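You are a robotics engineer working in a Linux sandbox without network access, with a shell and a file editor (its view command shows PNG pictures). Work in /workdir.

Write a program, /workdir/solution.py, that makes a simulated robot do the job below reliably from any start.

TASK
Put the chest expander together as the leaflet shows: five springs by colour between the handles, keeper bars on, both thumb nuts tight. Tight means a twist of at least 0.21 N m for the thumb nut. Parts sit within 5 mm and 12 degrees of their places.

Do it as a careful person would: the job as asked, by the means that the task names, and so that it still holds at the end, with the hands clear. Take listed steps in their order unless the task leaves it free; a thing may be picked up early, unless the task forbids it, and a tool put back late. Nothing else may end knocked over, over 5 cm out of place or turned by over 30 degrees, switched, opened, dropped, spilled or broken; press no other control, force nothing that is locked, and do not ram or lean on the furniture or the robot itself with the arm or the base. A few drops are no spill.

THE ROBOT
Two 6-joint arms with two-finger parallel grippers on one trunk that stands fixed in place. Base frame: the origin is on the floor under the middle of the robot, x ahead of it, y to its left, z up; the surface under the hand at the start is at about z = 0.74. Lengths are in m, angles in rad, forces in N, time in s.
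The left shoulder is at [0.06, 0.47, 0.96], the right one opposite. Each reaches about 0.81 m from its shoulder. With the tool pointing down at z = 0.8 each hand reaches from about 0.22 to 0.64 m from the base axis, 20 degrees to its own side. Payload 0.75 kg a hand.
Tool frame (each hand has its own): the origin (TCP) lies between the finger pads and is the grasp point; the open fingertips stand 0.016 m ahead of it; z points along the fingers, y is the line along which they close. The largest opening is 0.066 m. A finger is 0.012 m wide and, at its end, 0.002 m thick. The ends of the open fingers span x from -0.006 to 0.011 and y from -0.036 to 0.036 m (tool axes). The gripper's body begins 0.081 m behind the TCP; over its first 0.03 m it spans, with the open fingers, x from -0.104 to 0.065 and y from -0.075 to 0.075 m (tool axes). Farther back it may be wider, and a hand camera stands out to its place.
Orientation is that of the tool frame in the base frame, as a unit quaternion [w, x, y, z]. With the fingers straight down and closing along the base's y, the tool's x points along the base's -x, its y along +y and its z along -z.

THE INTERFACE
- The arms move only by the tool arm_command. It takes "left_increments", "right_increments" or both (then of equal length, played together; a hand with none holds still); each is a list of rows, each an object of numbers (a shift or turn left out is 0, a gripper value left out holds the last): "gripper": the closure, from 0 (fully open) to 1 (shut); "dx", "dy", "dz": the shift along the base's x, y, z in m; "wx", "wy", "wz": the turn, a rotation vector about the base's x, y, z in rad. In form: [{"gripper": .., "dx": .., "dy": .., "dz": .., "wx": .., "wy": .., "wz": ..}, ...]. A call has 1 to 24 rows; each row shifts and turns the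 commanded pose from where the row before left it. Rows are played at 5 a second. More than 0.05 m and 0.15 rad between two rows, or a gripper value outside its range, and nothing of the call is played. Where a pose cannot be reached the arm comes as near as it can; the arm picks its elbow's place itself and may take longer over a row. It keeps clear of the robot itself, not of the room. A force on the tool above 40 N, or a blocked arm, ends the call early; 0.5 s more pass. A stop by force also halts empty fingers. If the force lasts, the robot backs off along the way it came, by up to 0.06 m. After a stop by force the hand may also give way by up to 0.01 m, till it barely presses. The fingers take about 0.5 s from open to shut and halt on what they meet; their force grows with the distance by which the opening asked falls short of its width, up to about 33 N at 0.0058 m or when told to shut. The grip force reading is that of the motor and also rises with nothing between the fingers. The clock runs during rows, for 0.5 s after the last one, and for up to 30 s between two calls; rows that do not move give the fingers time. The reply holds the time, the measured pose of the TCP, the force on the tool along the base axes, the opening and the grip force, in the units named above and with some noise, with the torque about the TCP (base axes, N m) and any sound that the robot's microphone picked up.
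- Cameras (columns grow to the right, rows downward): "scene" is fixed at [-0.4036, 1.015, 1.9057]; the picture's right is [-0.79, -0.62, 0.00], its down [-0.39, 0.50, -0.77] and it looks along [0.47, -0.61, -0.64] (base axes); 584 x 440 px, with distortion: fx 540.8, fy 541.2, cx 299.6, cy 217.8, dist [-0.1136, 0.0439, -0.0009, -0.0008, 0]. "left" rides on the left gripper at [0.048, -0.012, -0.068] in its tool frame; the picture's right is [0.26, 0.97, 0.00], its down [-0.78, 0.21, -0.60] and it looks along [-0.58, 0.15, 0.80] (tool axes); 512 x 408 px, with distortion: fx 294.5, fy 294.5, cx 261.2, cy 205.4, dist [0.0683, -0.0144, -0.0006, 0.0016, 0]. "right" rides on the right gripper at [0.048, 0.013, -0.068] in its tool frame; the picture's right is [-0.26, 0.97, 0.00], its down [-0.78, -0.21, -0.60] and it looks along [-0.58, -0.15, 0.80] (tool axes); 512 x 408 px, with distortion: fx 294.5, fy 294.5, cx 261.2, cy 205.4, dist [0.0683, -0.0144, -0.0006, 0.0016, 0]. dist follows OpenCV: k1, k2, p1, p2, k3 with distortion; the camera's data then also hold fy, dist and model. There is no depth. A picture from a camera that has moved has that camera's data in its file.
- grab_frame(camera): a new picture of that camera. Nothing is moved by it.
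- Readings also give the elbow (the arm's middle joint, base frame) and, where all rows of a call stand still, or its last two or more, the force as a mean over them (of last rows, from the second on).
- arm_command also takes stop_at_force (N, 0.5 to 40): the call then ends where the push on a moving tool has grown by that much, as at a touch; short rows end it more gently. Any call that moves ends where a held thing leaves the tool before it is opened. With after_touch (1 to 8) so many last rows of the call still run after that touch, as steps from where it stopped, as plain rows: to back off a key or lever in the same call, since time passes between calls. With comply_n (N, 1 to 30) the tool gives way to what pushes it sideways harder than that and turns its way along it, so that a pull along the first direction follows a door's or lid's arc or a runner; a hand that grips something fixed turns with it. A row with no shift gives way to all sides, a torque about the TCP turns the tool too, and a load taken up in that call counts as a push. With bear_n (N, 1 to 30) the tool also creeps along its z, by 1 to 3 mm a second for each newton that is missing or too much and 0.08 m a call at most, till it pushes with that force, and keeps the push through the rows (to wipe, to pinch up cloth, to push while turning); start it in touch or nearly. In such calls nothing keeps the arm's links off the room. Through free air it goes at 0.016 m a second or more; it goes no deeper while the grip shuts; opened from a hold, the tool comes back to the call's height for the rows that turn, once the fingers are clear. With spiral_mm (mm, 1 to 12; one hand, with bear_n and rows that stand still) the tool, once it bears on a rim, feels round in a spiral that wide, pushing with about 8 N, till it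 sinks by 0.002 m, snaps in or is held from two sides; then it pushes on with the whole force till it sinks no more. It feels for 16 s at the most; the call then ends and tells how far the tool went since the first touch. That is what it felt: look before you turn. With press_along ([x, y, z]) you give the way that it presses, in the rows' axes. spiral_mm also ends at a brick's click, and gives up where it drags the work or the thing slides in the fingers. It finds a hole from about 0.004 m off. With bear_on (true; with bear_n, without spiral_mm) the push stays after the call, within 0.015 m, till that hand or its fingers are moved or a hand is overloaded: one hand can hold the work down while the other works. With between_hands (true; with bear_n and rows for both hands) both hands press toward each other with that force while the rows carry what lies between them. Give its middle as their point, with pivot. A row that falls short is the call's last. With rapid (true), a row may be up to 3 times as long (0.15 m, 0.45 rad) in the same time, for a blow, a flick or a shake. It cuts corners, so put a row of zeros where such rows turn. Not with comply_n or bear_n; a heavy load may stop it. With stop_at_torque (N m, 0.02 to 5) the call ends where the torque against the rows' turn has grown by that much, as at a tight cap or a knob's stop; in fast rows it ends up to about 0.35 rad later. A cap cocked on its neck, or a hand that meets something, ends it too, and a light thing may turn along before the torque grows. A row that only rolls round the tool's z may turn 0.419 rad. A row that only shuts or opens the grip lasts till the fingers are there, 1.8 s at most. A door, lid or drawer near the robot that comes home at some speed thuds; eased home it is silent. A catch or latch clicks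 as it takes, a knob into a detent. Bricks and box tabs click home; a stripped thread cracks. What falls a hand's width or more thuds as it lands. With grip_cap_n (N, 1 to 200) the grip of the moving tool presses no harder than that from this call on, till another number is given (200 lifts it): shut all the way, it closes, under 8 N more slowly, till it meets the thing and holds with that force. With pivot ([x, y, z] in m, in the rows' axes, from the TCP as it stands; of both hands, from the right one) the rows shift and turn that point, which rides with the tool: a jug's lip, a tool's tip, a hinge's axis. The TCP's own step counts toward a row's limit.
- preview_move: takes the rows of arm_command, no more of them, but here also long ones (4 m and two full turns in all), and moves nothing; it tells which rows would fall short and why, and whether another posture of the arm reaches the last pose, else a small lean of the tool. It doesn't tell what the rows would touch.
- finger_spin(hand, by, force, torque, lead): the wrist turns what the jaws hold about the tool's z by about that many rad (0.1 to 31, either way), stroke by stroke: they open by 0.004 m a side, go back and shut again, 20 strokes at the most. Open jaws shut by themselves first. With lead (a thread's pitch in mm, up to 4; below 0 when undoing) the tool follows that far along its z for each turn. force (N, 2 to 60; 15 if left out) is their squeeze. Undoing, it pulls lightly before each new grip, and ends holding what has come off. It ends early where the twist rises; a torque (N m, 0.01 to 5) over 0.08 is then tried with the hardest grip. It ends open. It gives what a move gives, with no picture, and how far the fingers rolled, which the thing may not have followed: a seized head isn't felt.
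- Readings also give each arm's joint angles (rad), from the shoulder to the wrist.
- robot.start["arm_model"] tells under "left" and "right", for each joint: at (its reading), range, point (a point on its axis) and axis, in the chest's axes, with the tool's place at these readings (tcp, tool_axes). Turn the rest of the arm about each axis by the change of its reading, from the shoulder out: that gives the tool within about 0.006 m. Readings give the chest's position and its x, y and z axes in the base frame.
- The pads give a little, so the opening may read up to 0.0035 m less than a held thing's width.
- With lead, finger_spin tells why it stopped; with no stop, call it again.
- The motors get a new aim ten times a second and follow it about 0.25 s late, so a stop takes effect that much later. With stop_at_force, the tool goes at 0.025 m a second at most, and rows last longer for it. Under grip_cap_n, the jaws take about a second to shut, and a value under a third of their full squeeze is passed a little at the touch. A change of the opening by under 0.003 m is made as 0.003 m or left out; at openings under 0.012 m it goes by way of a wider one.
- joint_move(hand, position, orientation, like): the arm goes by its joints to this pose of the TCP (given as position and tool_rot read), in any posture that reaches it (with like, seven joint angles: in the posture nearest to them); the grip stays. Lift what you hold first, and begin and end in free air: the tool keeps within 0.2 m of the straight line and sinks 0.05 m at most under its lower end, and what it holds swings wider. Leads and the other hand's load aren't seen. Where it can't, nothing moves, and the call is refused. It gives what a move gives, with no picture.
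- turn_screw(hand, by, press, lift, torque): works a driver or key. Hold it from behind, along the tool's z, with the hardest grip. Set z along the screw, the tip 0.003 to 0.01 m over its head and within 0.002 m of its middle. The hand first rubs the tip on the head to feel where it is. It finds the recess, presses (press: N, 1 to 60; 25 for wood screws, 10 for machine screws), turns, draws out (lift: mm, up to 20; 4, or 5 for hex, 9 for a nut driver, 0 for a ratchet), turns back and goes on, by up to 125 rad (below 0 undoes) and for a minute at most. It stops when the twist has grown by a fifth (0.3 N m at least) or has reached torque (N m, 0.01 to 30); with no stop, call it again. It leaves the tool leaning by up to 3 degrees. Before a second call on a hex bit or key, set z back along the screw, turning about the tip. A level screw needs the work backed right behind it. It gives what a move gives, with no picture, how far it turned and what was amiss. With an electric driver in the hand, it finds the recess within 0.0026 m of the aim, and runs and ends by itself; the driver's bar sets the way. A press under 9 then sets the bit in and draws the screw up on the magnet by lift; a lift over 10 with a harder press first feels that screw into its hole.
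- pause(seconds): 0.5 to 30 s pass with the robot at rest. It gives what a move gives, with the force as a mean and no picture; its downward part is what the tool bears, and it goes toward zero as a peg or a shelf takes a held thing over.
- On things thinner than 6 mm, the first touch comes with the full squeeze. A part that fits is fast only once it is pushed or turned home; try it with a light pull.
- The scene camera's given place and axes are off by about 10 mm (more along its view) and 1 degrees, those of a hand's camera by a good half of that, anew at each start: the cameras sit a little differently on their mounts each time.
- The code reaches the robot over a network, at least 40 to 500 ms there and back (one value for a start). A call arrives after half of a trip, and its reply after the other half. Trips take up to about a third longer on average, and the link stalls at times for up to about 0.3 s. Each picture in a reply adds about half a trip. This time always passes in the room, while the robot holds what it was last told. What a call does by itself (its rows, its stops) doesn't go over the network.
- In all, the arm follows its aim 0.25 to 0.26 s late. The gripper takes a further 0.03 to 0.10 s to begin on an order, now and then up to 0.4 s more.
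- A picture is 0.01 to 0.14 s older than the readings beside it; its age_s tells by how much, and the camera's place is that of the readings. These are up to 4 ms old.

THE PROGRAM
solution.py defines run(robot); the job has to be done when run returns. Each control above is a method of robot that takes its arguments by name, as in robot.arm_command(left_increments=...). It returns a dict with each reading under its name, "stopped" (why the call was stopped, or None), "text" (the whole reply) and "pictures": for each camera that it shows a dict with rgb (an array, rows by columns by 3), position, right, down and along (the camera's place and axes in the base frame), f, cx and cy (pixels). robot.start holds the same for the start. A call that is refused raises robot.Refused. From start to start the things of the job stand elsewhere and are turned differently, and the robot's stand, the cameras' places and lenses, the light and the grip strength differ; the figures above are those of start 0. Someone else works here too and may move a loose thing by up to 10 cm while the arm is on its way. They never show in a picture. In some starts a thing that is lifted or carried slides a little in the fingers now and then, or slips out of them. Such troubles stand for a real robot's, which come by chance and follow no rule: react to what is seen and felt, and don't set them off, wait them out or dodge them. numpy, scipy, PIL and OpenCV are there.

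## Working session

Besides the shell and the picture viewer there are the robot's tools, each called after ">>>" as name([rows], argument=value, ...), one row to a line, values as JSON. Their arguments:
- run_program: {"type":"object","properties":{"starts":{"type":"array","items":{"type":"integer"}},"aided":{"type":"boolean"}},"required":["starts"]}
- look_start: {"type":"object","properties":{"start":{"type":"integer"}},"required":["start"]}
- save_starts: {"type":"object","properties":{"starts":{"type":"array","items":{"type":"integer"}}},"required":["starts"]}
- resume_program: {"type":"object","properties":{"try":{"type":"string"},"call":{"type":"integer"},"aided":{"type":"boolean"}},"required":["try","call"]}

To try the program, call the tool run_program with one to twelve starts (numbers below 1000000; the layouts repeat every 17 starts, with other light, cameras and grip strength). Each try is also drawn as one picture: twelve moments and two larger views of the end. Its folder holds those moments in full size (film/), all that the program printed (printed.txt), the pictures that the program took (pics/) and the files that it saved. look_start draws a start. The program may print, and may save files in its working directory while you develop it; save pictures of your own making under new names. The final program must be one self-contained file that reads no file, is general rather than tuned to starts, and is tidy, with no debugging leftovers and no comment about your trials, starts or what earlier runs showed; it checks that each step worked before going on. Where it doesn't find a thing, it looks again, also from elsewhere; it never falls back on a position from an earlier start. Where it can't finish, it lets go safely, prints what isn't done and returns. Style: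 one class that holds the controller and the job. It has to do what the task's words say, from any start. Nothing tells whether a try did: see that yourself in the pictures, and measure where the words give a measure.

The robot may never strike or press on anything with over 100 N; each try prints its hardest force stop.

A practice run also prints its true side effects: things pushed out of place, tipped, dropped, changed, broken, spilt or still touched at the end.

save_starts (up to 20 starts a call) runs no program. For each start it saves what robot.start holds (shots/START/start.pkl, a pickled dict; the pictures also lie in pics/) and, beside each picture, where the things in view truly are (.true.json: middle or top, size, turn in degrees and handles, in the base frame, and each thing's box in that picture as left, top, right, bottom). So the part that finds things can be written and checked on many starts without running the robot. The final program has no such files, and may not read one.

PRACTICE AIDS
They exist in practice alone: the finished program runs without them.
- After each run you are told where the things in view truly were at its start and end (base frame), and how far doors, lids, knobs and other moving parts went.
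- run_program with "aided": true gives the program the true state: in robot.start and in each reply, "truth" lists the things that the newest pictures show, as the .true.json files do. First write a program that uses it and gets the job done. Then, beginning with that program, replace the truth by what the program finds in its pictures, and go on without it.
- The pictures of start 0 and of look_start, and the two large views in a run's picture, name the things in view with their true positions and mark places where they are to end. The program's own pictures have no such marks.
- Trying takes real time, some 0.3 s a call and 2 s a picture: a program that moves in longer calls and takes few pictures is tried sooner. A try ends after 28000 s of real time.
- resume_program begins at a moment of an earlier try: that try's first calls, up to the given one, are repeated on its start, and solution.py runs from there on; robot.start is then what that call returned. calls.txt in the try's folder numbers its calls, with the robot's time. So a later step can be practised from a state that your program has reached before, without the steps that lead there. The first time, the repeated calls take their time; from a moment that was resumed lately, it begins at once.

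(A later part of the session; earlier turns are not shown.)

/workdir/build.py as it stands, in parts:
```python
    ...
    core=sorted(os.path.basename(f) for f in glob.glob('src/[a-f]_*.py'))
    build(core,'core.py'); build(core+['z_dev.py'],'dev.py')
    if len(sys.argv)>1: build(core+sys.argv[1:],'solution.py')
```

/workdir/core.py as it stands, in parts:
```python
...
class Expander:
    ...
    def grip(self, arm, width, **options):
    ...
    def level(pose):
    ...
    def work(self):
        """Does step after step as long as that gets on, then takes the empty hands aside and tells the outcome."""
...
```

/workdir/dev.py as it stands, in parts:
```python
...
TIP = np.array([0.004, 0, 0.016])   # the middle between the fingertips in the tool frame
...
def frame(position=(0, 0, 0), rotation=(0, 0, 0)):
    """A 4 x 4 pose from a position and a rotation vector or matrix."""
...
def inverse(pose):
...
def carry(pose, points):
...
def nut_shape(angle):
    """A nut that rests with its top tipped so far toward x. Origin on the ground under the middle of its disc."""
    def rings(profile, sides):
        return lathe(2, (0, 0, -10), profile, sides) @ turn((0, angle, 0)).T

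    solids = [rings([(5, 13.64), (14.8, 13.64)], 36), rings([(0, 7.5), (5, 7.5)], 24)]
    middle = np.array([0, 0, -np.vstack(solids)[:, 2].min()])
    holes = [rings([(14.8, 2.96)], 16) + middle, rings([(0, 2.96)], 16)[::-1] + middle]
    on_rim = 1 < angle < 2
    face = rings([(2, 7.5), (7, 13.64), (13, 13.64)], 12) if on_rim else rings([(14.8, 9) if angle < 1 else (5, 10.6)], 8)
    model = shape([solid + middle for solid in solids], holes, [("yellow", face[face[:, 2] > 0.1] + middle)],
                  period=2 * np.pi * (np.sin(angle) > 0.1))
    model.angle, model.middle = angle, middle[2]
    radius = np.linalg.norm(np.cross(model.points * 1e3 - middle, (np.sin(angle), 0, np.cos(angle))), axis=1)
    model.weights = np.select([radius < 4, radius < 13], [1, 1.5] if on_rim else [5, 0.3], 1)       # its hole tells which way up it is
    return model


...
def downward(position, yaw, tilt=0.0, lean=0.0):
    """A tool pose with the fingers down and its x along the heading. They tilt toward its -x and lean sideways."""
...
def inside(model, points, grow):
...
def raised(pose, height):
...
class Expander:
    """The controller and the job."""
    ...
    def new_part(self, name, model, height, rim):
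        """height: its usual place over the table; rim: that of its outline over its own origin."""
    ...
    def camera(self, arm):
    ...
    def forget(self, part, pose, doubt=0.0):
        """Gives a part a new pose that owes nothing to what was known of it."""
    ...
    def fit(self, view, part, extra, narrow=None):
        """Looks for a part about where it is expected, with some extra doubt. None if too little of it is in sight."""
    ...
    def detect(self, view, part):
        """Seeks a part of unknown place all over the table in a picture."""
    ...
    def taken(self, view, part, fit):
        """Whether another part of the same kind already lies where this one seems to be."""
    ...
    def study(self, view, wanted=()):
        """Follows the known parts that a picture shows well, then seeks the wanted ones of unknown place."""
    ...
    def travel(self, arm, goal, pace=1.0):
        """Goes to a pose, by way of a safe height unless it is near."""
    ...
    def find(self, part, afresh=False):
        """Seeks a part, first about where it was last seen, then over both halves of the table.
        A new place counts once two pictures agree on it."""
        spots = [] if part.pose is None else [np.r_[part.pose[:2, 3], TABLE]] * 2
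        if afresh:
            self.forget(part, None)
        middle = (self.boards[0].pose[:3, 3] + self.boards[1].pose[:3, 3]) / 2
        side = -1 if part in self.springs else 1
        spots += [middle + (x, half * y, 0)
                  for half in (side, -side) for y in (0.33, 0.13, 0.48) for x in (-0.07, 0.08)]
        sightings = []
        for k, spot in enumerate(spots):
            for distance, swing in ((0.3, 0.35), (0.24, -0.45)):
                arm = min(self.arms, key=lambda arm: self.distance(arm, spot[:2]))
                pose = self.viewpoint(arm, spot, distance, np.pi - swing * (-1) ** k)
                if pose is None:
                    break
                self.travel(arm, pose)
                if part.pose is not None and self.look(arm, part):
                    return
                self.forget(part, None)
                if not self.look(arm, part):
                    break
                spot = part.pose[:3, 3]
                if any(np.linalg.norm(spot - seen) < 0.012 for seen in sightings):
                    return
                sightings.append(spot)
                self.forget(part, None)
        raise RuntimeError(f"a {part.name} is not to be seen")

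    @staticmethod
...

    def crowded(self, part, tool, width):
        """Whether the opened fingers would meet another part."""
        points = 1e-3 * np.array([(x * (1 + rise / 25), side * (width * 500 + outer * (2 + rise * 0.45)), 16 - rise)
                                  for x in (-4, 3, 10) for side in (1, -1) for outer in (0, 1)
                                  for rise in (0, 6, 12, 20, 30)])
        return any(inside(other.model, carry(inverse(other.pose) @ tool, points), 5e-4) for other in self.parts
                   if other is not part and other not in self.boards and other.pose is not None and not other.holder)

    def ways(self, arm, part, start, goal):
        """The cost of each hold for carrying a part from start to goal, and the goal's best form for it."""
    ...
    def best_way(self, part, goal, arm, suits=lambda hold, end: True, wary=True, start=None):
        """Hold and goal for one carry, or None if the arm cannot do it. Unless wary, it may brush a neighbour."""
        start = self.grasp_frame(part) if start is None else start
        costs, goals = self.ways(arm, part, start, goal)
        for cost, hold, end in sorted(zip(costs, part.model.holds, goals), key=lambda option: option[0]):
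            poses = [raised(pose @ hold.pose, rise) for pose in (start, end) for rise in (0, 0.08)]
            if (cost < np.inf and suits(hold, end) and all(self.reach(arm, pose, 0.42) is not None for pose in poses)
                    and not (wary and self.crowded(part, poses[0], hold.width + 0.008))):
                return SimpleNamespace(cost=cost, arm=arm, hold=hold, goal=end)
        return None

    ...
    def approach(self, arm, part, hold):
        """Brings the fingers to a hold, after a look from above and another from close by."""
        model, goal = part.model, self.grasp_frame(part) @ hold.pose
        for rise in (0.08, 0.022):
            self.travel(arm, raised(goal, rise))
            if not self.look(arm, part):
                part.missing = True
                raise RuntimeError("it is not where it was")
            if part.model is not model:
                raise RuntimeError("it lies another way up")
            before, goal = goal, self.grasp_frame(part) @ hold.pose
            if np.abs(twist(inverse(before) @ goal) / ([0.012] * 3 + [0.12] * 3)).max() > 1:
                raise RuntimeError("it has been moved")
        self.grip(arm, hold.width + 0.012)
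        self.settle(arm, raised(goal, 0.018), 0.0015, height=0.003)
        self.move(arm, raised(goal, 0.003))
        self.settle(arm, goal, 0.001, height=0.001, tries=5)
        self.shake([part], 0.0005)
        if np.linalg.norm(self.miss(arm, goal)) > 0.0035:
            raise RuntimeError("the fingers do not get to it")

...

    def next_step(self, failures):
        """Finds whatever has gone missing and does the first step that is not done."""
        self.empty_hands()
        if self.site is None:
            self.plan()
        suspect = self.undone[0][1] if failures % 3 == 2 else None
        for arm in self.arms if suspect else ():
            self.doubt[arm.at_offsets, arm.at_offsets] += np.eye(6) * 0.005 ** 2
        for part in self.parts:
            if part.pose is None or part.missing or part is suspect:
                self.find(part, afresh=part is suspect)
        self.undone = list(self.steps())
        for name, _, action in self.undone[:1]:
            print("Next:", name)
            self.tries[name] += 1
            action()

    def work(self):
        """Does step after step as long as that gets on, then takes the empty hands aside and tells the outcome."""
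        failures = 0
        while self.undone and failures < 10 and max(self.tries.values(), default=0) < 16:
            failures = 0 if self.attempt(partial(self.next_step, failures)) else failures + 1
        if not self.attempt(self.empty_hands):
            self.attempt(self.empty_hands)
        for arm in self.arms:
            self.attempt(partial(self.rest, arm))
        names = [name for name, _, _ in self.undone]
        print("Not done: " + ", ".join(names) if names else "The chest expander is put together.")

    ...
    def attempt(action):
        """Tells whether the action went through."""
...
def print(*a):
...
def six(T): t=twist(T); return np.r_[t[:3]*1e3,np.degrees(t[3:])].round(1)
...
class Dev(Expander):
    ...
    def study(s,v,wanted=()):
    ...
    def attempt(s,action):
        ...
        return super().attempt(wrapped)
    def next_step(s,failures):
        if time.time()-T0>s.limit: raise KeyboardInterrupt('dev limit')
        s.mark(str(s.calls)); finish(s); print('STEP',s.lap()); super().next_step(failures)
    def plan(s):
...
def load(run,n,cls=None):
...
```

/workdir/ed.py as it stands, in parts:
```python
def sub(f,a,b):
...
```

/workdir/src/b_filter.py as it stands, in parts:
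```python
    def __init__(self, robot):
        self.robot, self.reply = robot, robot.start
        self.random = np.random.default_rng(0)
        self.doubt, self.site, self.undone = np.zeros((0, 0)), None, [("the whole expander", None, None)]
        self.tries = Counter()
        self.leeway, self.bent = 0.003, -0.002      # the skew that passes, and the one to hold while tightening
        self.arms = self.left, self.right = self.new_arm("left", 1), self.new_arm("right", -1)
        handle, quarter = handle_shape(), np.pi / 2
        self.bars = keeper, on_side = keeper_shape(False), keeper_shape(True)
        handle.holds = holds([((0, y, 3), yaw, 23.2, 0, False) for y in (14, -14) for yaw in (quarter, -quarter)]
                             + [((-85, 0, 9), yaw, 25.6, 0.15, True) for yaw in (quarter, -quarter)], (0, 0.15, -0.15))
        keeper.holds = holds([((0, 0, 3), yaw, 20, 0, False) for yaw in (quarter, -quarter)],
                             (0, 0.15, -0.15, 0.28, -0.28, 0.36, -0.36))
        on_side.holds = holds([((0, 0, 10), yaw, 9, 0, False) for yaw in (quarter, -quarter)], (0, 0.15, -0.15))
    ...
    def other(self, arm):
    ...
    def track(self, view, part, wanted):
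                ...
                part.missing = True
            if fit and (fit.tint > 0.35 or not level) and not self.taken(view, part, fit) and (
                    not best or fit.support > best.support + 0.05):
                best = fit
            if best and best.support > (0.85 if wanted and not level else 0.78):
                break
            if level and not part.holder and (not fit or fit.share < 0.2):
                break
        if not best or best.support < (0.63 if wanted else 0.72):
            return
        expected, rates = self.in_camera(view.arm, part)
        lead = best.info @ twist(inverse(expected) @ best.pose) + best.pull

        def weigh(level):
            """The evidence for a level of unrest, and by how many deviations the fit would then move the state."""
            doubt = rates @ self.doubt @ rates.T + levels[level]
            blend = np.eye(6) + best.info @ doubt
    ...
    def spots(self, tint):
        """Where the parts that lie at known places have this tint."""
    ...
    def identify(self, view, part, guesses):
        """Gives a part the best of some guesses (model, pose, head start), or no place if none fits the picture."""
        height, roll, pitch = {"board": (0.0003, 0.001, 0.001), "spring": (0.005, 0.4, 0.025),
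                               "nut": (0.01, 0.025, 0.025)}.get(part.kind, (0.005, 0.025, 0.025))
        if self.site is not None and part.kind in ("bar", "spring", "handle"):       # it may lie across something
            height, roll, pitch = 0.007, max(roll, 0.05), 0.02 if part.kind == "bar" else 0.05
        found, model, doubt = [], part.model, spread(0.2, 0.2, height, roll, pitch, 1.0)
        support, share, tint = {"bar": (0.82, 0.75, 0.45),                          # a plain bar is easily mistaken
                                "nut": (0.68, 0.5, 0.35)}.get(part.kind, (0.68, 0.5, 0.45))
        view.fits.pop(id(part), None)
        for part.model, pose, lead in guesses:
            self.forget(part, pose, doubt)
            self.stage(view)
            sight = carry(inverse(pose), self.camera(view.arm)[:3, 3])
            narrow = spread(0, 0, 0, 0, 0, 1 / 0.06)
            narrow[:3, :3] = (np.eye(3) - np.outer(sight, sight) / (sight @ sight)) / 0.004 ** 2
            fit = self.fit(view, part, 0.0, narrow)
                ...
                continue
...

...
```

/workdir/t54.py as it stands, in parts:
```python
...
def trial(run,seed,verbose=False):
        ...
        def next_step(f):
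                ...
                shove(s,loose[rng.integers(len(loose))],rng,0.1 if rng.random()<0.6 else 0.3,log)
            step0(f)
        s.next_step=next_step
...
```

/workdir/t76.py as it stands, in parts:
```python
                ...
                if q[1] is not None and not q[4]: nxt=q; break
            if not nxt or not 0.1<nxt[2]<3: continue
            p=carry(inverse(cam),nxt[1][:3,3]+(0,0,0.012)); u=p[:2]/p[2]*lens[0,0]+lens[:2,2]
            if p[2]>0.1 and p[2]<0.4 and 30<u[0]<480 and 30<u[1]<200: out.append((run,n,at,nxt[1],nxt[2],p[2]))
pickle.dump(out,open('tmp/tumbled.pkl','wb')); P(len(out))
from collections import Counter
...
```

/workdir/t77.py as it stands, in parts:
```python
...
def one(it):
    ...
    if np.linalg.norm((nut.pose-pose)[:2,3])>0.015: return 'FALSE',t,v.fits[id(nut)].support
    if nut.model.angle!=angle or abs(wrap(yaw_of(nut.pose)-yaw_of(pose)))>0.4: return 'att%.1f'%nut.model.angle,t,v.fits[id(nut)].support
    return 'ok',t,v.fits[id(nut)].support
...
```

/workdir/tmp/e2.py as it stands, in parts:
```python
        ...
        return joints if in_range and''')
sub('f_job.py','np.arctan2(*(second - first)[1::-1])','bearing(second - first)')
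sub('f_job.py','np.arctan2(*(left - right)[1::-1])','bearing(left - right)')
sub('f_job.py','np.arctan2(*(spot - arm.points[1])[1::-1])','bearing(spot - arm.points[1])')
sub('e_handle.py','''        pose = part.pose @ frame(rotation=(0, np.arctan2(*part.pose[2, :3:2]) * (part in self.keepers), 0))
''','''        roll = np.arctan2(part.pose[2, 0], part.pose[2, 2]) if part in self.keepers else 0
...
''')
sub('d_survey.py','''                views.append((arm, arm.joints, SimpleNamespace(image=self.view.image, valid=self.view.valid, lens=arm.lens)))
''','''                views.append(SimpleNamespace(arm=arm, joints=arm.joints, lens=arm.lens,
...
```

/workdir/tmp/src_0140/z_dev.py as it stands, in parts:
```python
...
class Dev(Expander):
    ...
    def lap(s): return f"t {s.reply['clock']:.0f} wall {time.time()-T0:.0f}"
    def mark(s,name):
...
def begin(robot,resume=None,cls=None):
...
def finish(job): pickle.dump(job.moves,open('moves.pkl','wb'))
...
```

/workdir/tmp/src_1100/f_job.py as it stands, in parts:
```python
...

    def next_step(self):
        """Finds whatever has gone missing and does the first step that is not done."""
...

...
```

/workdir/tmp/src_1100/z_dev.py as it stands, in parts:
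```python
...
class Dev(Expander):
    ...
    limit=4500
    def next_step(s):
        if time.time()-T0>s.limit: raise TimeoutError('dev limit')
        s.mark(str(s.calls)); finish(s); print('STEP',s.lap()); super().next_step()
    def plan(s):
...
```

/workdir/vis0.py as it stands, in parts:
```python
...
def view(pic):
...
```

View /workdir/tmp/m.png

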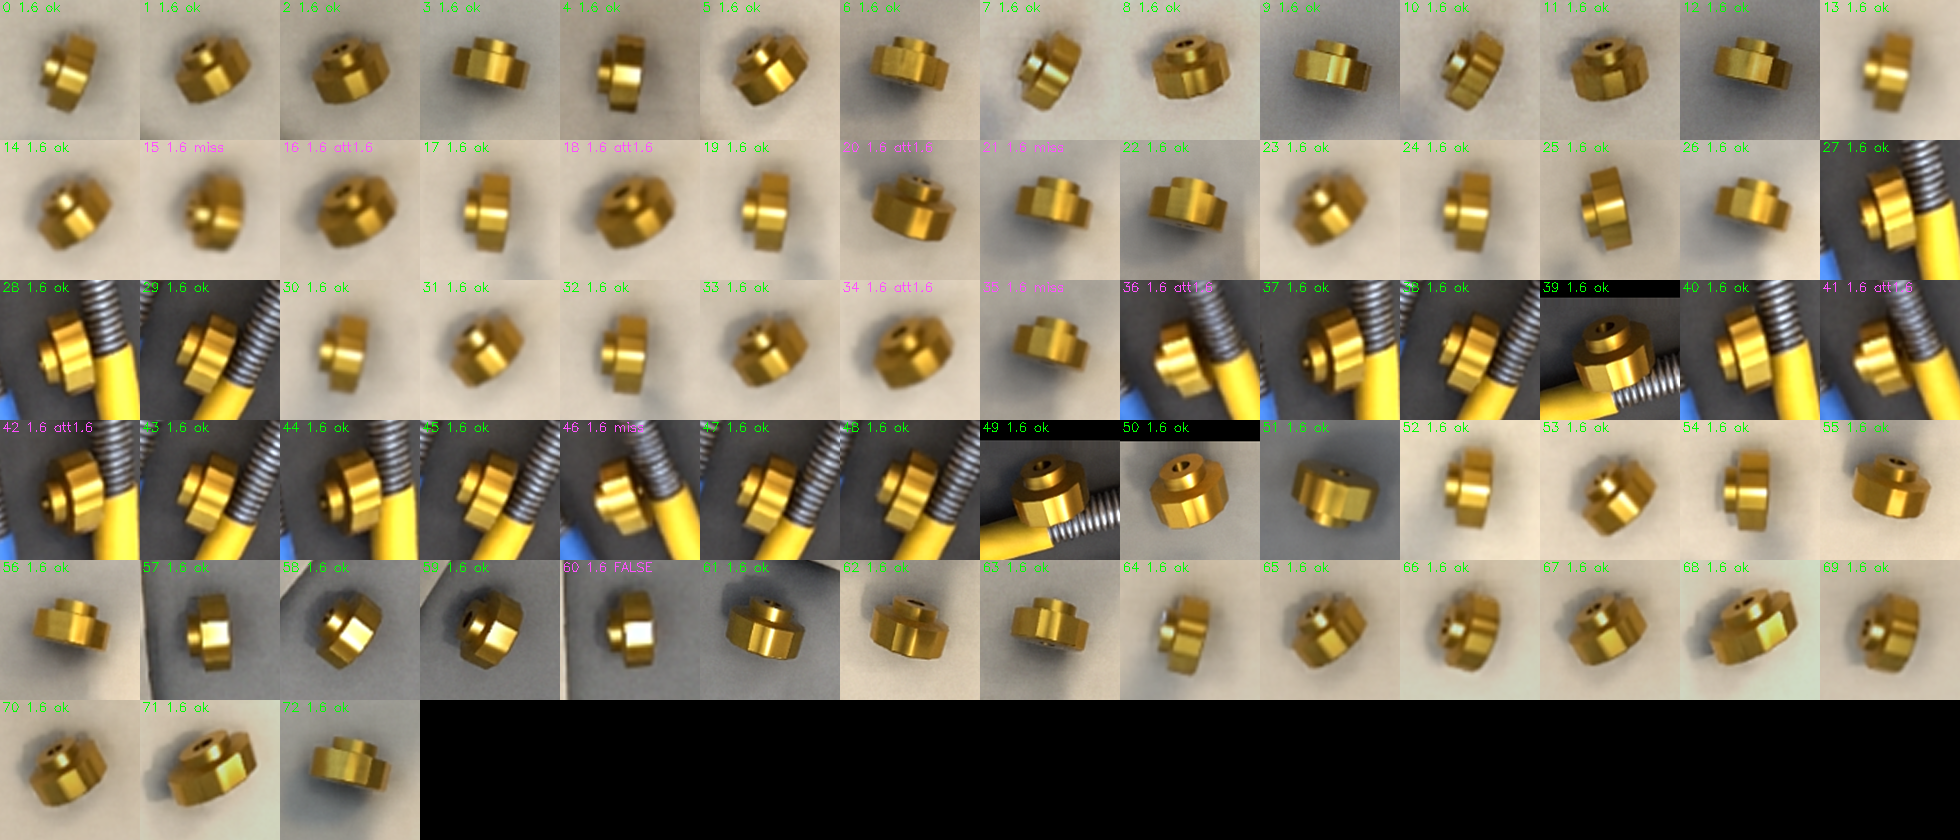

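```bash
cd /workdir; cat > t80.py <<'E'
import sys,builtins,dev
from dev import *
dev.print=lambda *a: None
P=builtins.print
class N(Dev):
    def note(s,view,part,fit,lead):
        if fit and fit.support>0.55 and lead>0.6: P('    ',round(part.model.angle,2),six(s.camera(view.arm)@fit.pose),'sup %.2f lik %.2f tint %.2f share %.2f lead %.2f'%(fit.support,fit.likeness,fit.tint,fit.share,lead))
items=pickle.load(open('tmp/tumbled2.pkl','rb'))
for k in map(int,sys.argv[1:]):
    run,n,at,pose,angle,dist=items[k]
    s,v=load(run,n,N); nut=[q for q in s.nuts if q.at.start==at][0]; s.forget(nut,None); nut.model=s.attitudes[0]
    Expander.study(s,v,[]); P(k,six(pose)); s.detect(v,nut)
E
OMP_NUM_THREADS=1 python3 t80.py 16 18 20 21 35 36 42 60
```

```text
16 [501.1 470.7 744.6  -0.8   0.7  72.4]
     0 [499.9 471.2 745.4  -0.5   0.1   0.1] sup 0.64 lik 0.49 tint 0.73 share 0.76 lead 0.90
     0.7 [500.2 473.6 745.2   2.6  -0.3  82.2] sup 0.58 lik 0.48 tint 0.78 share 0.83 lead 0.90
     1.57 [500.2 471.8 746.4  -0.2   0.3  72.5] sup 0.70 lik 0.65 tint 0.70 share 0.92 lead 0.90
     1.57 [500.1 471.8 746.2  -0.3   0.3  75.7] sup 0.71 lik 0.67 tint 0.70 share 0.92 lead 0.90
     1.57 [ 500.4  472.6  743.9   -0.6   -0.3 -108.1] sup 0.76 lik 0.76 tint 0.71 share 0.72 lead 0.90
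     1.57 [ 499.8  470.7  746.1   -1.6   -1.6 -100.9] sup 0.70 lik 0.70 tint 0.70 share 0.76 lead 0.90
18 [501.1 470.7 744.6  -0.8   0.7  72.4]
     0 [499.8 470.8 745.9  -0.5  -0.   -0. ] sup 0.62 lik 0.46 tint 0.72 share 0.76 lead 0.91
     0.7 [500.  472.9 746.4   2.7  -0.5  82.5] sup 0.58 lik 0.47 tint 0.77 share 0.83 lead 0.91
     1.57 [500.2 471.6 746.   -0.3   0.5  72.1] sup 0.69 lik 0.65 tint 0.68 share 0.93 lead 0.91
     1.57 [500.1 471.5 746.1  -0.5   0.4  75.4] sup 0.70 lik 0.65 tint 0.68 share 0.92 lead 0.91
     1.57 [ 500.3  472.5  743.6   -0.7   -0.4 -108.5] sup 0.74 lik 0.74 tint 0.69 share 0.72 lead 0.91
     1.57 [ 499.9  470.8  745.8   -1.4   -1.4 -102. ] sup 0.70 lik 0.70 tint 0.71 share 0.76 lead 0.91
20 [500.2 474.4 736.4   0.4  -0.7  71.4]
     1.57 [500.4 471.4 747.   -0.1  -0.2  72.3] sup 0.66 lik 0.64 tint 0.68 share 0.92 lead 0.76
     1.57 [500.4 471.4 747.    0.   -0.2  72.7] sup 0.63 lik 0.61 tint 0.69 share 0.92 lead 0.76
     1.57 [ 500.2  474.   737.4    0.3   -0.  -108.8] sup 0.80 lik 0.78 tint 0.52 share 0.71 lead 0.76
21 [500.1 470.8 745.2  -0.7   0.9  72.5]
     0.7 [500.8 471.3 732.3   0.1   1.  177. ] sup 0.57 lik 0.57 tint 0.66 share 0.76 lead 0.78
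     1.57 [499.2 469.8 736.9  -0.6   0.8  73. ] sup 0.66 lik 0.66 tint 0.84 share 0.69 lead 0.78
     1.57 [499.  469.4 736.4  -1.3   1.3  74.9] sup 0.67 lik 0.67 tint 0.84 share 0.68 lead 0.78
     1.57 [ 499.   469.9  735.2   -0.    -0.  -107.1] sup 0.63 lik 0.63 tint 0.57 share 0.72 lead 0.78
35 [501.3 469.1 746.1  -0.6  -0.   73.8]
     1.57 [499.9 467.6 737.8  -0.9   1.3  73.5] sup 0.63 lik 0.63 tint 0.83 share 0.68 lead 0.79
     1.57 [500.  467.5 737.6  -1.1   1.   74.7] sup 0.64 lik 0.64 tint 0.83 share 0.68 lead 0.79
     1.57 [ 499.6  467.6  734.9   -0.4   -0.2 -107. ] sup 0.66 lik 0.65 tint 0.57 share 0.72 lead 0.79
36 [ 434.2 -272.6  739.9   -0.2    0.2   76.1]
     1.57 [ 433.3 -275.4  741.7   -1.1    1.7   72.4] sup 0.56 lik 0.56 tint 0.89 share 0.81 lead 0.85
     1.57 [ 433.7 -275.6  740.4   -1.3   -0.9 -106.7] sup 0.66 lik 0.66 tint 0.76 share 0.62 lead 0.85
     1.57 [ 435.2 -275.3  738.4    0.2    0.1 -100.9] sup 0.74 lik 0.74 tint 0.75 share 0.53 lead 0.85
42 [ 433.8 -271.5  741.1    1.2   -1.2   77.5]
     0 [ 432.8 -270.8  745.5    0.5   -0.3   -0.3] sup 0.58 lik 0.57 tint 0.73 share 0.38 lead 0.84
     0.7 [ 435.5 -270.8  740.7    0.1   -0.2   90.2] sup 0.62 lik 0.47 tint 0.82 share 0.58 lead 0.84
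     0.7 [ 436.9 -268.1  740.     0.    -0.2 -135.6] sup 0.65 lik 0.57 tint 0.82 share 0.33 lead 0.84
     1.57 [ 430.7 -273.6  749.5   -0.1   -0.1   74.7] sup 0.71 lik 0.71 tint 0.75 share 0.92 lead 0.84
     1.57 [ 428.9 -274.1  753.1    0.4   -0.5   77.4] sup 0.67 lik 0.67 tint 0.74 share 0.92 lead 0.84
     1.57 [ 432.8 -265.3  741.7   -0.2    0.2  176.9] sup 0.58 lik 0.55 tint 0.71 share 0.51 lead 0.84
     1.57 [ 434.5 -271.   742.4    1.5    1.4 -102.8] sup 0.71 lik 0.71 tint 0.78 share 0.63 lead 0.84
60 [499.7 558.7 741.2   0.   -0.2  91.2]
     0 [455.9 491.3 751.4   0.7   1.    0. ] sup 0.99 lik 0.99 tint 0.96 share 0.77 lead 1.11
     0.7 [454.4 491.5 744.2  -0.    0.1   0.1] sup 0.73 lik 0.73 tint 0.97 share 0.33 lead 1.11
     0.7 [455.1 490.8 749.6  -0.1  -0.5  46.6] sup 0.64 lik 0.54 tint 0.97 share 0.77 lead 1.11
     0.7 [464.  486.6 729.8   0.4  -0.4  90.1] sup 0.64 lik 0.64 tint 0.96 share 0.64 lead 1.11
     0.7 [463.4 487.7 736.6   0.6  -0.9 137.3] sup 0.83 lik 0.83 tint 0.95 share 0.58 lead 1.11
     0.7 [460.4 491.  745.8   0.1   0.9 177.4] sup 0.84 lik 0.84 tint 0.95 share 0.76 lead 1.11
     1.57 [454.7 491.7 754.7   2.3  -0.4 156.5] sup 0.62 lik 0.62 tint 0.81 share 0.83 lead 1.11
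     1.57 [ 453.3  492.3  757.8   -3.1    0.  -179.6] sup 0.62 lik 0.62 tint 0.84 share 0.83 lead 1.11
     3.14 [456.4 491.2 755.3   0.4   1.1   0.1] sup 0.63 lik 0.55 tint 0.95 share 1.00 lead 1.11
     1.57 [500.3 560.9 739.7   0.9  -0.8  91.7] sup 0.69 lik 0.68 tint 0.54 share 0.92 lead 0.68
```

```bash
cd /workdir; sed -e 's/if not nxt or not 0.1<nxt\[2\]<3: continue/if not nxt or 0.1<nxt[2]<3 or pose is not None and np.linalg.norm((pose-nxt[1])[:3,3])>0.01: continue/' -e 's#tmp/tumbled.pkl#tmp/level.pkl#' t76.py > t76b.py; OMP_NUM_THREADS=1 python3 t76b.py; python3 - <<'E'
import pickle,random
o=pickle.load(open('/workdir/tmp/level.pkl','rb')); random.seed(1)
a=[x for x in o if x[4]>3]; b=[x for x in o if x[4]==0]; random.shuffle(a); random.shuffle(b)
pickle.dump(a[:70]+b[:70],open('/workdir/tmp/level2.pkl','wb')); print(len(a),len(b))
E
sed -e 's#tmp/tumbled2.pkl#tmp/level2.pkl#' -e 's/or abs(wrap(yaw_of(nut.pose)-yaw_of(pose)))>0.4//' t77.py > t77b.py;  time OMP_NUM_THREADS=1 python3 t77b.py
```

```text
476
Counter({('286', 0): 45, ('291', 0): 43, ('281', 0): 37, ('295', 0): 37, ('280', 0): 34, ('281', 3.1): 34, ('286', 3.1): 31, ('290', 0): 26, ('284', 0): 23, ('287', 0): 22, ('290', 3.1): 21, ('282', 0): 18, ('277', 0): 17, ('288', 0): 14, ('292', 0): 14, ('279', 0): 13, ('291', 3.1): 13, ('277', 3.1): 11, ('279', 3.1): 9, ('288', 3.1): 9, ('284', 3.1): 5})
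133 343
Counter({'ok': 130, 'FALSE': 6, 'miss': 3, 'att0.0': 1}) time 1.947216670853751 5.26715612411499
281:464:3.1:FALSE 290:546:3.1:FALSE 277:525:3.1:att0.0 281:433:3.1:FALSE 281:436:3.1:FALSE 295:267:0.0:miss 288:353:0.0:miss 292:377:0.0:FALSE 282:304:0.0:miss 284:246:0.0:FALSE
real	2m57.885s
user	5m46.626s
sys	0m4.284s
```

```bash
cd /workdir; cat > t81.py <<'E'
# false finds: seek a third nut in pictures whose two nuts are known
import sys,builtins,dev,time,glob,random
from dev import *
from multiprocessing import Pool
dev.print=lambda *a: None
P=builtins.print
random.seed(2)
files=[f for r in glob.glob('runs/040_*')+glob.glob('runs/041_start28[0-4]') for f in glob.glob(r+'/L*.pkl') if int(f[-8:-4])>120]
random.shuffle(files); files=files[:170]
class N(Dev):
    def note(s,view,part,fit,lead):
        if fit and fit.support>0.55 and fit.tint>0.35 and fit.share>0.5 and not s.taken(view,part,fit): s.seen.append((round(fit.support,2),round(part.model.angle,1),round(fit.tint,2),round(lead,2),tuple(six(s.camera(view.arm)@fit.pose)[:3].round().tolist())))
def one(f):
    run,n=f.rsplit('/',1)[0],int(f[-8:-4])
    s,v=load(run,n,N); s.seen=[]
    if s.site is None or any(q.pose is None or q.holder or q.missing for q in s.nuts): return None
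    Expander.study(s,v,[]); nut=s.new_part('thumb nut',s.attitudes[0],0.007,0.013); s.nuts.append(nut); s.keepers.append(s.boards[0]); s.parts.append(nut); s.detect(v,nut)
    return (run[-3:],n,max(s.seen)) if s.seen else ()
with Pool(2) as p: res=p.map(one,files)
P(sum(r is not None for r in res))
for r in sorted([r for r in res if r],key=lambda r:-r[2][0]): P(r)
E
time OMP_NUM_THREADS=1 python3 t81.py
```

```text
93
('281', 767, (np.float64(0.84), 0.7, np.float32(1.0), np.float32(0.69), (468.0, -197.0, 730.0)))
real	1m9.017s
user	2m9.733s
sys	0m2.412s
```

```bash
cd /workdir; sed -n 490,530p src/a_geom.py; sed -n 1,30p src/a_geom.py; sed -n 60,149p src/b_filter.py
```

```text
    stretch = np.hypot(radius, np.maximum(np.abs(wrist[..., 2]), np.abs(wrist[..., 2] + 0.08)))
    roll = np.abs(wrap(yaw_of(poses) - bearing(wrist) + np.pi))
    cost = np.maximum(stretch - 0.56, 0) * 8 + np.maximum(0.3 - radius, 0) * 5 + 0.02 * roll ** 2
    return np.where((stretch < 0.596) & (radius > 0.2) & (roll < 2.75), cost, np.inf)


def holds(places, leans=(0,), tilts=(0, 0.17, 0.32, 0.45, -0.17, -0.32)):
    """Tool poses in a part's frame. A place is (middle of the fingertips, heading, width, cost, is it round)."""
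    found = []
    for place, tilt, lean in itertools.product(places, tilts, leans):
        tip, yaw, width, cost, is_round = place
        tip = np.array(tip) * 1e-3 + (0, 0, 0.004 * abs(tilt) + 0.002 * abs(lean))
        found.append(SimpleNamespace(pose=downward(tip, yaw, tilt, lean) @ frame(-TIP), width=width * 1e-3,
                                     tilt=tilt, lean=lean, round=is_round,
                                     cost=cost + abs(tilt) * (1.5 if tilt < 0 else 1) + 4 * abs(lean)))
    return found


def inside(model, points, grow):
    return any(((points @ planes[:, :3].T + planes[:, 3]).max(1) < grow).any() for planes in model.planes)


def raised(pose, height):
    return frame((0, 0, height)) @ pose


class Expander:
    """The controller and the job."""

    PLAY = np.array([1.2, 1.2, 1.5, 2.0, 2.0, 2.5]) * 1e-3     # slack between a motor and its link
    BAND = np.array([5, 13, 9.5, 3, 2, 3]) * 1e-3              # first guess of how far each joint trails its aim
    SAG = np.array([0, -12, -6, 0, -6, 0]) * 1e-3               # and of how far it hangs off its aim
    OPEN = 0.066
    NUT = np.array([0.0025, 0, 0.021])                          # the foot of a nut that is turned, in the tool frame
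    TWIST = 0.21                                                # N m that make a nut tight
    STIFFNESS = 25.0                                            # of the wrist's roll, in N m for a radian
    SPARE = 0.0007                                              # the skew that tightening the second nut takes back
    CLEAR = TABLE + 0.1                                         # the TCP's least height on the way

"""Assembles the chest expander: two handles, five springs, two keeper bars, two thumb nuts.

The hand cameras fit edge models of the parts. One Kalman filter holds the poses of all parts
together with the errors of both arms, so every picture also calibrates the arm that took it.
Lengths are in metres and angles in radians; the part drawings are in millimetres.
"""
import itertools
from collections import Counter
from functools import partial
from types import SimpleNamespace

import cv2
import numpy as np
from scipy.spatial import ConvexHull
from scipy.spatial.transform import Rotation

TABLE = 0.74                        # height of the table top
BOARD = 0.008                       # thickness of the two boards
JOINTS = [0, 1, 3, 4, 5, 6]         # the readings that belong to real joints
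SENSES = 8                          # edge directions that are told apart
HUES = {"orange": (28, 7), "yellow": (47, 10), "blue": (218, 18), "red": (2, 11)}       # and their spread, in degrees
TINTS = list(HUES) + ["dark", "steel", "pale"]
TIP = np.array([0.004, 0, 0.016])   # the middle between the fingertips in the tool frame
EYES = np.array([(-0.12, 0, 0), (0.12, 0, 0)])          # of a spring
HOLES = np.array([(0, -0.03, 0), (0, 0.03, 0)])         # points that steer a keeper bar
WHOLE = SimpleNamespace(low=np.array([-0.218, -0.072, 0]), high=np.array([0.218, 0.072, 0]))     # the expander
MAP_CORNER, MAP_SIZE, MAP_PITCH = np.array([0.1, -0.9]), (200, 450), 0.004     # the map of the table


# ---------------------------------------------------------------------------------- geometry
        arm.mount = inverse(chain(arm, arm.joints)[0]) @ step(twist(camera))
        arm.lens = np.array([[picture["f"], 0, picture["cx"]], [0, picture["f"], picture["cy"]], [0, 0, 1]])
        true_lens = arm.lens + np.diag([0, picture["fy"] - picture["f"], 0])
        arm.grid = cv2.initUndistortRectifyMap(true_lens, np.array(picture["dist"], float), None, arm.lens,
                                               picture["rgb"].shape[1::-1], cv2.CV_32FC1)
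        return arm

    def new_part(self, name, model, height, rim):
        """height: its usual place over the table; rim: that of its outline over its own origin."""
        return SimpleNamespace(at=self.new_state([0.0] * 6), name=name, kind=name.split()[-1], model=model,
                               height=height, rim=rim, home=None, pose=None, holder=None, missing=False)

    @staticmethod
    def tool(arm):
        """Where the tool truly is."""
        return frame(arm.shift) @ chain(arm, arm.joints + arm.offsets + arm.play)[0]

    def tool_rates(self, arm):
        rates = np.zeros((6, len(self.doubt)))
        twists = adjoint(frame(arm.shift)) @ chain(arm, arm.joints + arm.offsets + arm.play)[1]
        rates[:, arm.at_offsets], rates[:, arm.at_play], rates[:3, arm.at_shift] = twists, twists, np.eye(3)
        return rates

    def camera(self, arm):
        return self.tool(arm) @ arm.mount

    def place(self, part):
        """Where a part is in the room; part.pose is in the tool's frame while a hand holds it."""
        return self.tool(part.holder) @ part.pose if part.holder else part.pose

    def place_rates(self, part):
        rates = self.tool_rates(part.holder) if part.holder else np.zeros((6, len(self.doubt)))
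        if part.at:
            rates[:, part.at] = adjoint(self.place(part))
        return rates

    def in_camera(self, arm, part):
        """The part's pose in an arm's camera, and how that changes with the state."""
        camera, place, rates = self.camera(arm), self.place(part), self.tool_rates(arm)
        rates[:, arm.at_mount] = adjoint(camera)
        return inverse(camera) @ place, adjoint(inverse(place)) @ (self.place_rates(part) - rates)

    def correct(self, change):
        for arm in self.arms:
            arm.offsets, arm.play = arm.offsets + change[arm.at_offsets], arm.play + change[arm.at_play]
            arm.shift, arm.mount = arm.shift + change[arm.at_shift], arm.mount @ step(change[arm.at_mount])
        for part in self.parts:
            if part.pose is not None:
                part.pose = part.pose @ step(change[part.at] * (1, 1, 1, 1, 1, part.model.period > 0))

    def fuse(self, expect, measured, info, pull=0.0):
        """Updates the filter with a measured pose; expect() gives the filter's own idea of it, with rates."""
        total = np.zeros(len(self.doubt))
        for _ in range(3):
            expected, rates = expect()
            gain = self.doubt @ rates.T @ np.linalg.inv(np.eye(6) + info @ rates @ self.doubt @ rates.T)
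            change = gain @ (info @ (twist(inverse(expected) @ measured) + rates @ total) + pull)
            self.correct(change - total)
            total = change
        self.doubt = self.doubt - gain @ info @ rates @ self.doubt
        self.doubt = (self.doubt + self.doubt.T) / 2

    def absorb(self, reply):
        """Takes in the readings of a reply. A joint that has moved has a new slack."""
        self.reply = reply
        for arm in self.arms:
            joints = np.array(reply[arm.name + "_joint angles"])[JOINTS]
            travel = np.abs(joints - arm.joints)
            arm.joints, arm.width = joints, reply[arm.name + "_grip_width"]
            kept = np.exp(-travel / 0.03)
            arm.play = arm.play * kept
            self.doubt[arm.at_play] *= kept[:, None]
            self.doubt[:, arm.at_play] *= kept
            self.doubt[arm.at_play, arm.at_play] += np.diag((1 - kept ** 2) * self.PLAY ** 2)
            self.doubt[arm.at_offsets, arm.at_offsets] += np.eye(6) * 0.001 ** 2 * max(*travel[:5], 0.1 * travel[5])
        return reply

    @staticmethod
    def shaken(part, shift, rise):
        """The doubt of a part whose rim may have gone so far sideways and so far up or down."""
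        radius = (part.model.high - part.model.low).max() / 2
        roll = min(shift * 50, 0.4) if part.kind == "spring" else rise / radius
        return spread(shift, shift, rise, roll, rise / radius, min(shift / radius, 0.4))

    @staticmethod
    def slid(part, amount):
        """The doubt of a held part that may have slid along the pads or turned between them."""
        lever = adjoint(inverse(part.pose) @ frame(TIP))
        most = [1, 0.0005, 1, 1 if part.holder.hold.round else 0.008, 1, 0.015]
        return lever @ spread(*np.minimum(amount * np.array([0.001, 0.0004, 0.001, 0.03, 0.03, 0.012]), most)) @ lever.T
```

```bash
cd /workdir; python3 - <<'E'
import sys; sys.path.insert(0,'/workdir')
from ed import sub
sub('a_geom.py','''    on_rim = 1 < angle < 2
    face = rings([(2, 7.5), (7, 13.64), (13, 13.64)], 12) if on_rim else rings([(14.8, 9) if angle < 1 else (5, 10.6)], 8)
''','''    on_rim = 1 < angle < 2
    face = rings([(14.8, 9) if angle < 1 else (5, 10.6)], 8)
    face = rings([(2, 7.5), (7, 13.64), (13, 13.64)], 12) if on_rim else face
''')
sub('a_geom.py','''    model.weights = np.select([radius < 4, radius < 13], [1, 1.5] if on_rim else [5, 0.3], 1)       # its hole tells which way up it is
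''','''    hole, hub = (1, 1.5) if on_rim else (5, 0.3)                            # they tell which way round it lies
    model.weights = np.select([radius < 4, radius < 13], [hole, hub], 1)
''')
sub('a_geom.py','''    return any(((points @ planes[:, :3].T + planes[:, 3]).max(1) < grow).any() for planes in model.planes)
''','''    """Which points lie in the model, grown by so much."""
    return np.any([(points @ planes[:, :3].T + planes[:, 3]).max(1) < grow for planes in model.planes], axis=0)
''')
sub('b_filter.py','''                                "nut": (0.68, 0.5, 0.35)}.get(part.kind, (0.68, 0.5, 0.45))''','''                                "nut": (0.68 if self.site is None else 0.6, 0.5, 0.35)}.get(part.kind, (0.68, 0.5, 0.45))''')
sub('b_filter.py','''        if not best or best.support < (0.63 if wanted else 0.72):''','''        if not best or best.support < (0.72 if not wanted else 0.58 if part.model.angle else 0.63):''')
sub('b_filter.py','''        self.tries = Counter()
''','''        self.tries, self.failures = Counter(), 0    # of each step, and in a row
''')
sub('d_survey.py','''                sightings.append(spot)
''','''                sightings.append(spot)
                if len(sightings) < 3:
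                    spots.insert(k + 1, spot)
''')
sub('e_handle.py','''    def crowded(self, part, tool, width):
        """Whether the opened fingers would meet another part."""
        points = 1e-3 * np.array([(x * (1 + rise / 25), side * (width * 500 + outer * (2 + rise * 0.45)), 16 - rise)
                                  for x in (-4, 3, 10) for side in (1, -1) for outer in (0, 1)
                                  for rise in (0, 6, 12, 20, 30)])
        return any(inside(other.model, carry(inverse(other.pose) @ tool, points), 5e-4) for other in self.parts
                   if other is not part and other not in self.boards and other.pose is not None and not other.holder)
''','''    def crowding(self, part, start, hold):
        """The share of the opened fingers that would meet other parts, or the edge of a board beside a nut."""
        tool, half = start @ hold.pose, hold.width * 500 + 4
        points = 1e-3 * np.array([(x * (1 + rise / 25), side * (half + outer * (2 + rise * 0.45)), 16 - rise)
                                  for x in (-4, 3, 10) for side in (1, -1) for outer in (0, 1)
                                  for rise in (0, 6, 12, 20, 30)])
        boards = [board for board in self.boards if part not in self.nuts
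                  or (np.abs(inverse(board.pose) @ start)[:2, 3] < board.model.high[:2]).all()]
        return sum(inside(other.model, carry(inverse(other.pose) @ tool, points), 5e-4).mean() for other in self.parts
                   if other is not part and other not in boards and other.pose is not None and not other.holder)
''')
sub('e_handle.py','''        costs, goals = self.ways(arm, part, start, goal)
        for cost''','''        costs, goals = self.ways(arm, part, start, goal)
        if not wary:
            costs += [2 * self.crowding(part, start, hold) for hold in part.model.holds]
        if self.failures > 1:                                                   # other holds get their chance
            costs += self.random.uniform(0, 0.2, len(costs))
        for cost''')
sub('e_handle.py','''                    and not (wary and self.crowded(part, poses[0], hold.width + 0.008))):''','''                    and not (wary and self.crowding(part, start, hold))):''')
sub('e_handle.py','''        for rise in (0.08, 0.022):
            self.travel(arm, raised(goal, rise))
''','''        for rise, back in ((0.08, 0.04 * max(hold.tilt, 0)), (0.022, 0)):
            self.travel(arm, raised(goal, rise) @ frame((back, 0, 0)))
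''')
sub('f_job.py','''    def next_step(self, failures):''','''    def next_step(self):''')
sub('f_job.py','''if failures % 3 == 2 else None''','''if self.failures % 3 == 2 else None''')
sub('f_job.py','''        failures = 0
        while self.undone and failures < 10 and max(self.tries.values(), default=0) < 16:
            failures = 0 if self.attempt(partial(self.next_step, failures)) else failures + 1
''','''        while self.undone and self.failures < 10 and max(self.tries.values(), default=0) < 16:
            self.failures = 0 if self.attempt(self.next_step) else self.failures + 1
''')
sub('z_dev.py','''def next_step(s,failures):''','''def next_step(s):''')
sub('z_dev.py','''super().next_step(failures)''','''super().next_step()''')
E
grep -n "next_step\|crowded\|inside(" *.py src/*.py | grep -v "^core\|^dev\|^solution\|^final_sol"; python3 build.py; python3 - <<'E'
import sys; sys.path.insert(0,'/workdir')
from dev import *
for tilt in (0,0.45):
    g=downward((0,0,0),np.pi,tilt)@frame(-TIP); T=raised(g,0.08)
    print(tilt,carry(inverse(T),np.array([0,0,0.01])),carry(inverse(T@frame((0.04*tilt,0,0))),np.array([0,0,0.01])),T[:3,0])
E
```

```text
p4.py:14:''','''        """Arm, hold and goal for one carry, or None if no single arm can do it. A crowded hold is the last choice."""
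p4.py:17:sub('e_handle.py','''                   for pose in (start, end) for rise in (0, 0.08)) and not self.crowded(part, start @ hold.pose, hold.width + 0.008):
p4.py:22:                                      crowded=self.crowded(part, start @ hold.pose, hold.width + 0.008))
p4.py:23:                if not way.crowded:
p5.py:19:            if not way or k == loose[0] and way.crowded and self.tries["fetching " + name] < 2:
p6.py:4:        """Arm, hold and goal for one carry, or None if no single arm can do it. A crowded hold is the last choice."""
p6.py:14:                                      crowded=self.crowded(part, start @ hold.pose, hold.width + 0.008))
p6.py:15:                if not way.crowded:
p6.py:26:                    and not (wary and self.crowded(part, poses[0], hold.width + 0.008))):
p6.py:41:            if not way or k == loose[0] and way.crowded and self.tries["fetching " + name] < 2:
t18.py:11:        P(h.tilt,h.lean,round(yaw_of(T),2),strain(arm,T).round(2),[None if q is None else q.round(2) for q in r],s.crowded(k,T,0.028))
t33.py:9:        if h.tilt in(0,0.45): builtins.print(arm.name,mm(h.pose[0,3]),h.tilt,round(cost,2),round(float(strain(arm,st@h.pose)),2),(inverse(s.seat(p))@e@h.pose)[0,3]<0,s.crowded(p,st@h.pose,h.width+0.008))
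t39.py:11:        w=s.way_to_seat(p,s.right); o.append(w and (round(float(w.cost),2),w.hold.tilt,w.hold.lean,int(abs(carry(w.hold.pose,TIP)[0])*1e3+.5),int(w.crowded)))
t53.py:8:    builtins.print(round(c[i],2),h.tilt,h.lean,[None if (q:=s.reach(s.right,raised(p@h.pose,r),0.0)) is None else q.round(2) for p in (start,g[i]) for r in (0,0.08)], s.crowded(k,start@h.pose,h.width+0.008))
t54.py:29:        when=set(rng.integers(2,12,size=3)); count=[0]; step0=s.next_step
t54.py:31:        def next_step(f):
t54.py:37:        s.next_step=next_step
t72.py:13:        P(h.cost,h.width,[s.reach(s.right,raised(pose,r),0.42) is not None for r in (0,0.08)],s.crowded(n,pose,h.width+0.008),strain(s.right,pose))
src/a_geom.py:510:def inside(model, points, grow):
src/e_handle.py:41:        return sum(inside(other.model, carry(inverse(other.pose) @ tool, points), 5e-4).mean() for other in self.parts
src/f_job.py:559:    def next_step(self):
src/f_job.py:579:            self.failures = 0 if self.attempt(self.next_step) else self.failures + 1
src/z_dev.py:65:    def next_step(s):
src/z_dev.py:67:        s.mark(str(s.calls)); finish(s); print('STEP',s.lap()); super().next_step()
0 [ 0.004 -0.     0.086] [ 0.004 -0.     0.086] [-1.  0.  0.]
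0.45 [ 0.03444759 -0.          0.0790313 ] [ 0.01644759 -0.          0.0790313 ] [-0.9004471   0.         -0.43496553]
```

```bash
cd /workdir; sed -i 's/def next_step(f):/def next_step():/; s/step0(f)/step0()/' t54.py; cat > src/x15.py <<'E'
class Drop(Dev):
    limit=9000
    def call(s,control,**a):
        for arm in s.arms:
            rows=a.get(arm.name+'_increments'); part=arm.part
            if not (rows and part and len(rows)>=8 and not part.model.angle and s.tool(arm)[2,3]>0.8): continue
            kind=part.kind
            late=all(k not in s.parts for k in s.keepers)
            chance={'nut':0.45*late,'bar':0.2,'spring':0.08,'handle':0.0}[kind]
            if s.left_drops[kind]>0 and RNG.random()<chance and np.hypot(sum(r.get('dx',0) for r in rows),sum(r.get('dy',0) for r in rows))>0.08:
                k=int(RNG.integers(1,len(rows)-2)); rows=[dict(r) for r in rows[:k+3]]; rows[k]['gripper']=0.5
                super().call(control,**{arm.name+'_increments':rows}); s.left_drops[kind]-=1
                print('DROP',s.calls,arm.name,part.name,six(s.tool(arm))[:3]); s.grip(arm,0.0)
                arm.aim,arm.adrift=arm.joints+s.SAG,True
                raise RuntimeError('dropped on purpose')
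        return super().call(control,**a)
    def find(s,part,afresh=False):
        super().find(part,afresh); print('FOUND',s.calls,part.name,round(part.model.angle,2),six(part.pose))
def run(robot):
    global RNG
    RNG=np.random.default_rng(int(robot.start['pictures']['left']['rgb'].sum()))
    s=begin(robot,cls=Drop); s.keep=True; s.left_drops=dict(nut=2,bar=1,spring=1,handle=0)
    try: s.work()
    except BaseException as e: builtins.print('END',repr(e))
    s.mark('end'); finish(s); builtins.print('drops left',s.left_drops,s.lap(),s.undone and s.undone[0][0])
E
cat src/x4.py; python3 build.py z_dev.py x15.py; df -h /workdir | tail -1; du -sh runs; time OMP_NUM_THREADS=1 timeout 500 python3 t54.py "range(0,1)" $(cat tmp/A) 2>&1 | tail -20
```

```text
def run(robot):
    s=begin(robot); s.keep=True
    try: s.work()
    except BaseException: traceback.print_exc()
    s.mark('end'); finish(s); builtins.print('UNDONE',[u[0] for u in s.undone],s.lap())
/dev/vda        252G   30G   52G  37% /
28G	runs
028_start221 0 seed 0 ok grasps 21 cpu 9 [] 
034_start239 1 seed 0 ok grasps 20 cpu 6 [] 
034_start240 2 seed 0 ok grasps 21 cpu 6 [] 
028_start224 3 seed 0 ok grasps 21 cpu 8 [] 
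034_start242 4 seed 0 ok grasps 22 cpu 8 [] 
034_start243 5 seed 0 ok grasps 20 cpu 6 [] 
034_start244 6 seed 0 ok grasps 20 cpu 6 [] 
034_start245 7 seed 0 ok grasps 20 cpu 5 [] 
028_start229 8 seed 0 ok grasps 20 cpu 5 [] 
real	1m7.451s
user	1m6.927s
sys	0m0.088s
```

```bash
cd /workdir; OMP_NUM_THREADS=1 timeout 500 python3 t54.py "range(0,1)" $(cat tmp/B) 2>&1 | tail -20
```

```text
028_start230 9 seed 0 ok grasps 20 cpu 6 [] 
034_start248 10 seed 0 ok grasps 19 cpu 6 [] 
028_start232 11 seed 0 ok grasps 20 cpu 7 [] 
034_start250 12 seed 0 ok grasps 21 cpu 9 [] 
027_start217 13 seed 0 ok grasps 20 cpu 6 [] 
034_start252 14 seed 0 ok grasps 20 cpu 6 [] 
028_start236 15 seed 0 ok grasps 19 cpu 6 [] 
034_start237 16 seed 0 ok grasps 21 cpu 6 [] 
```

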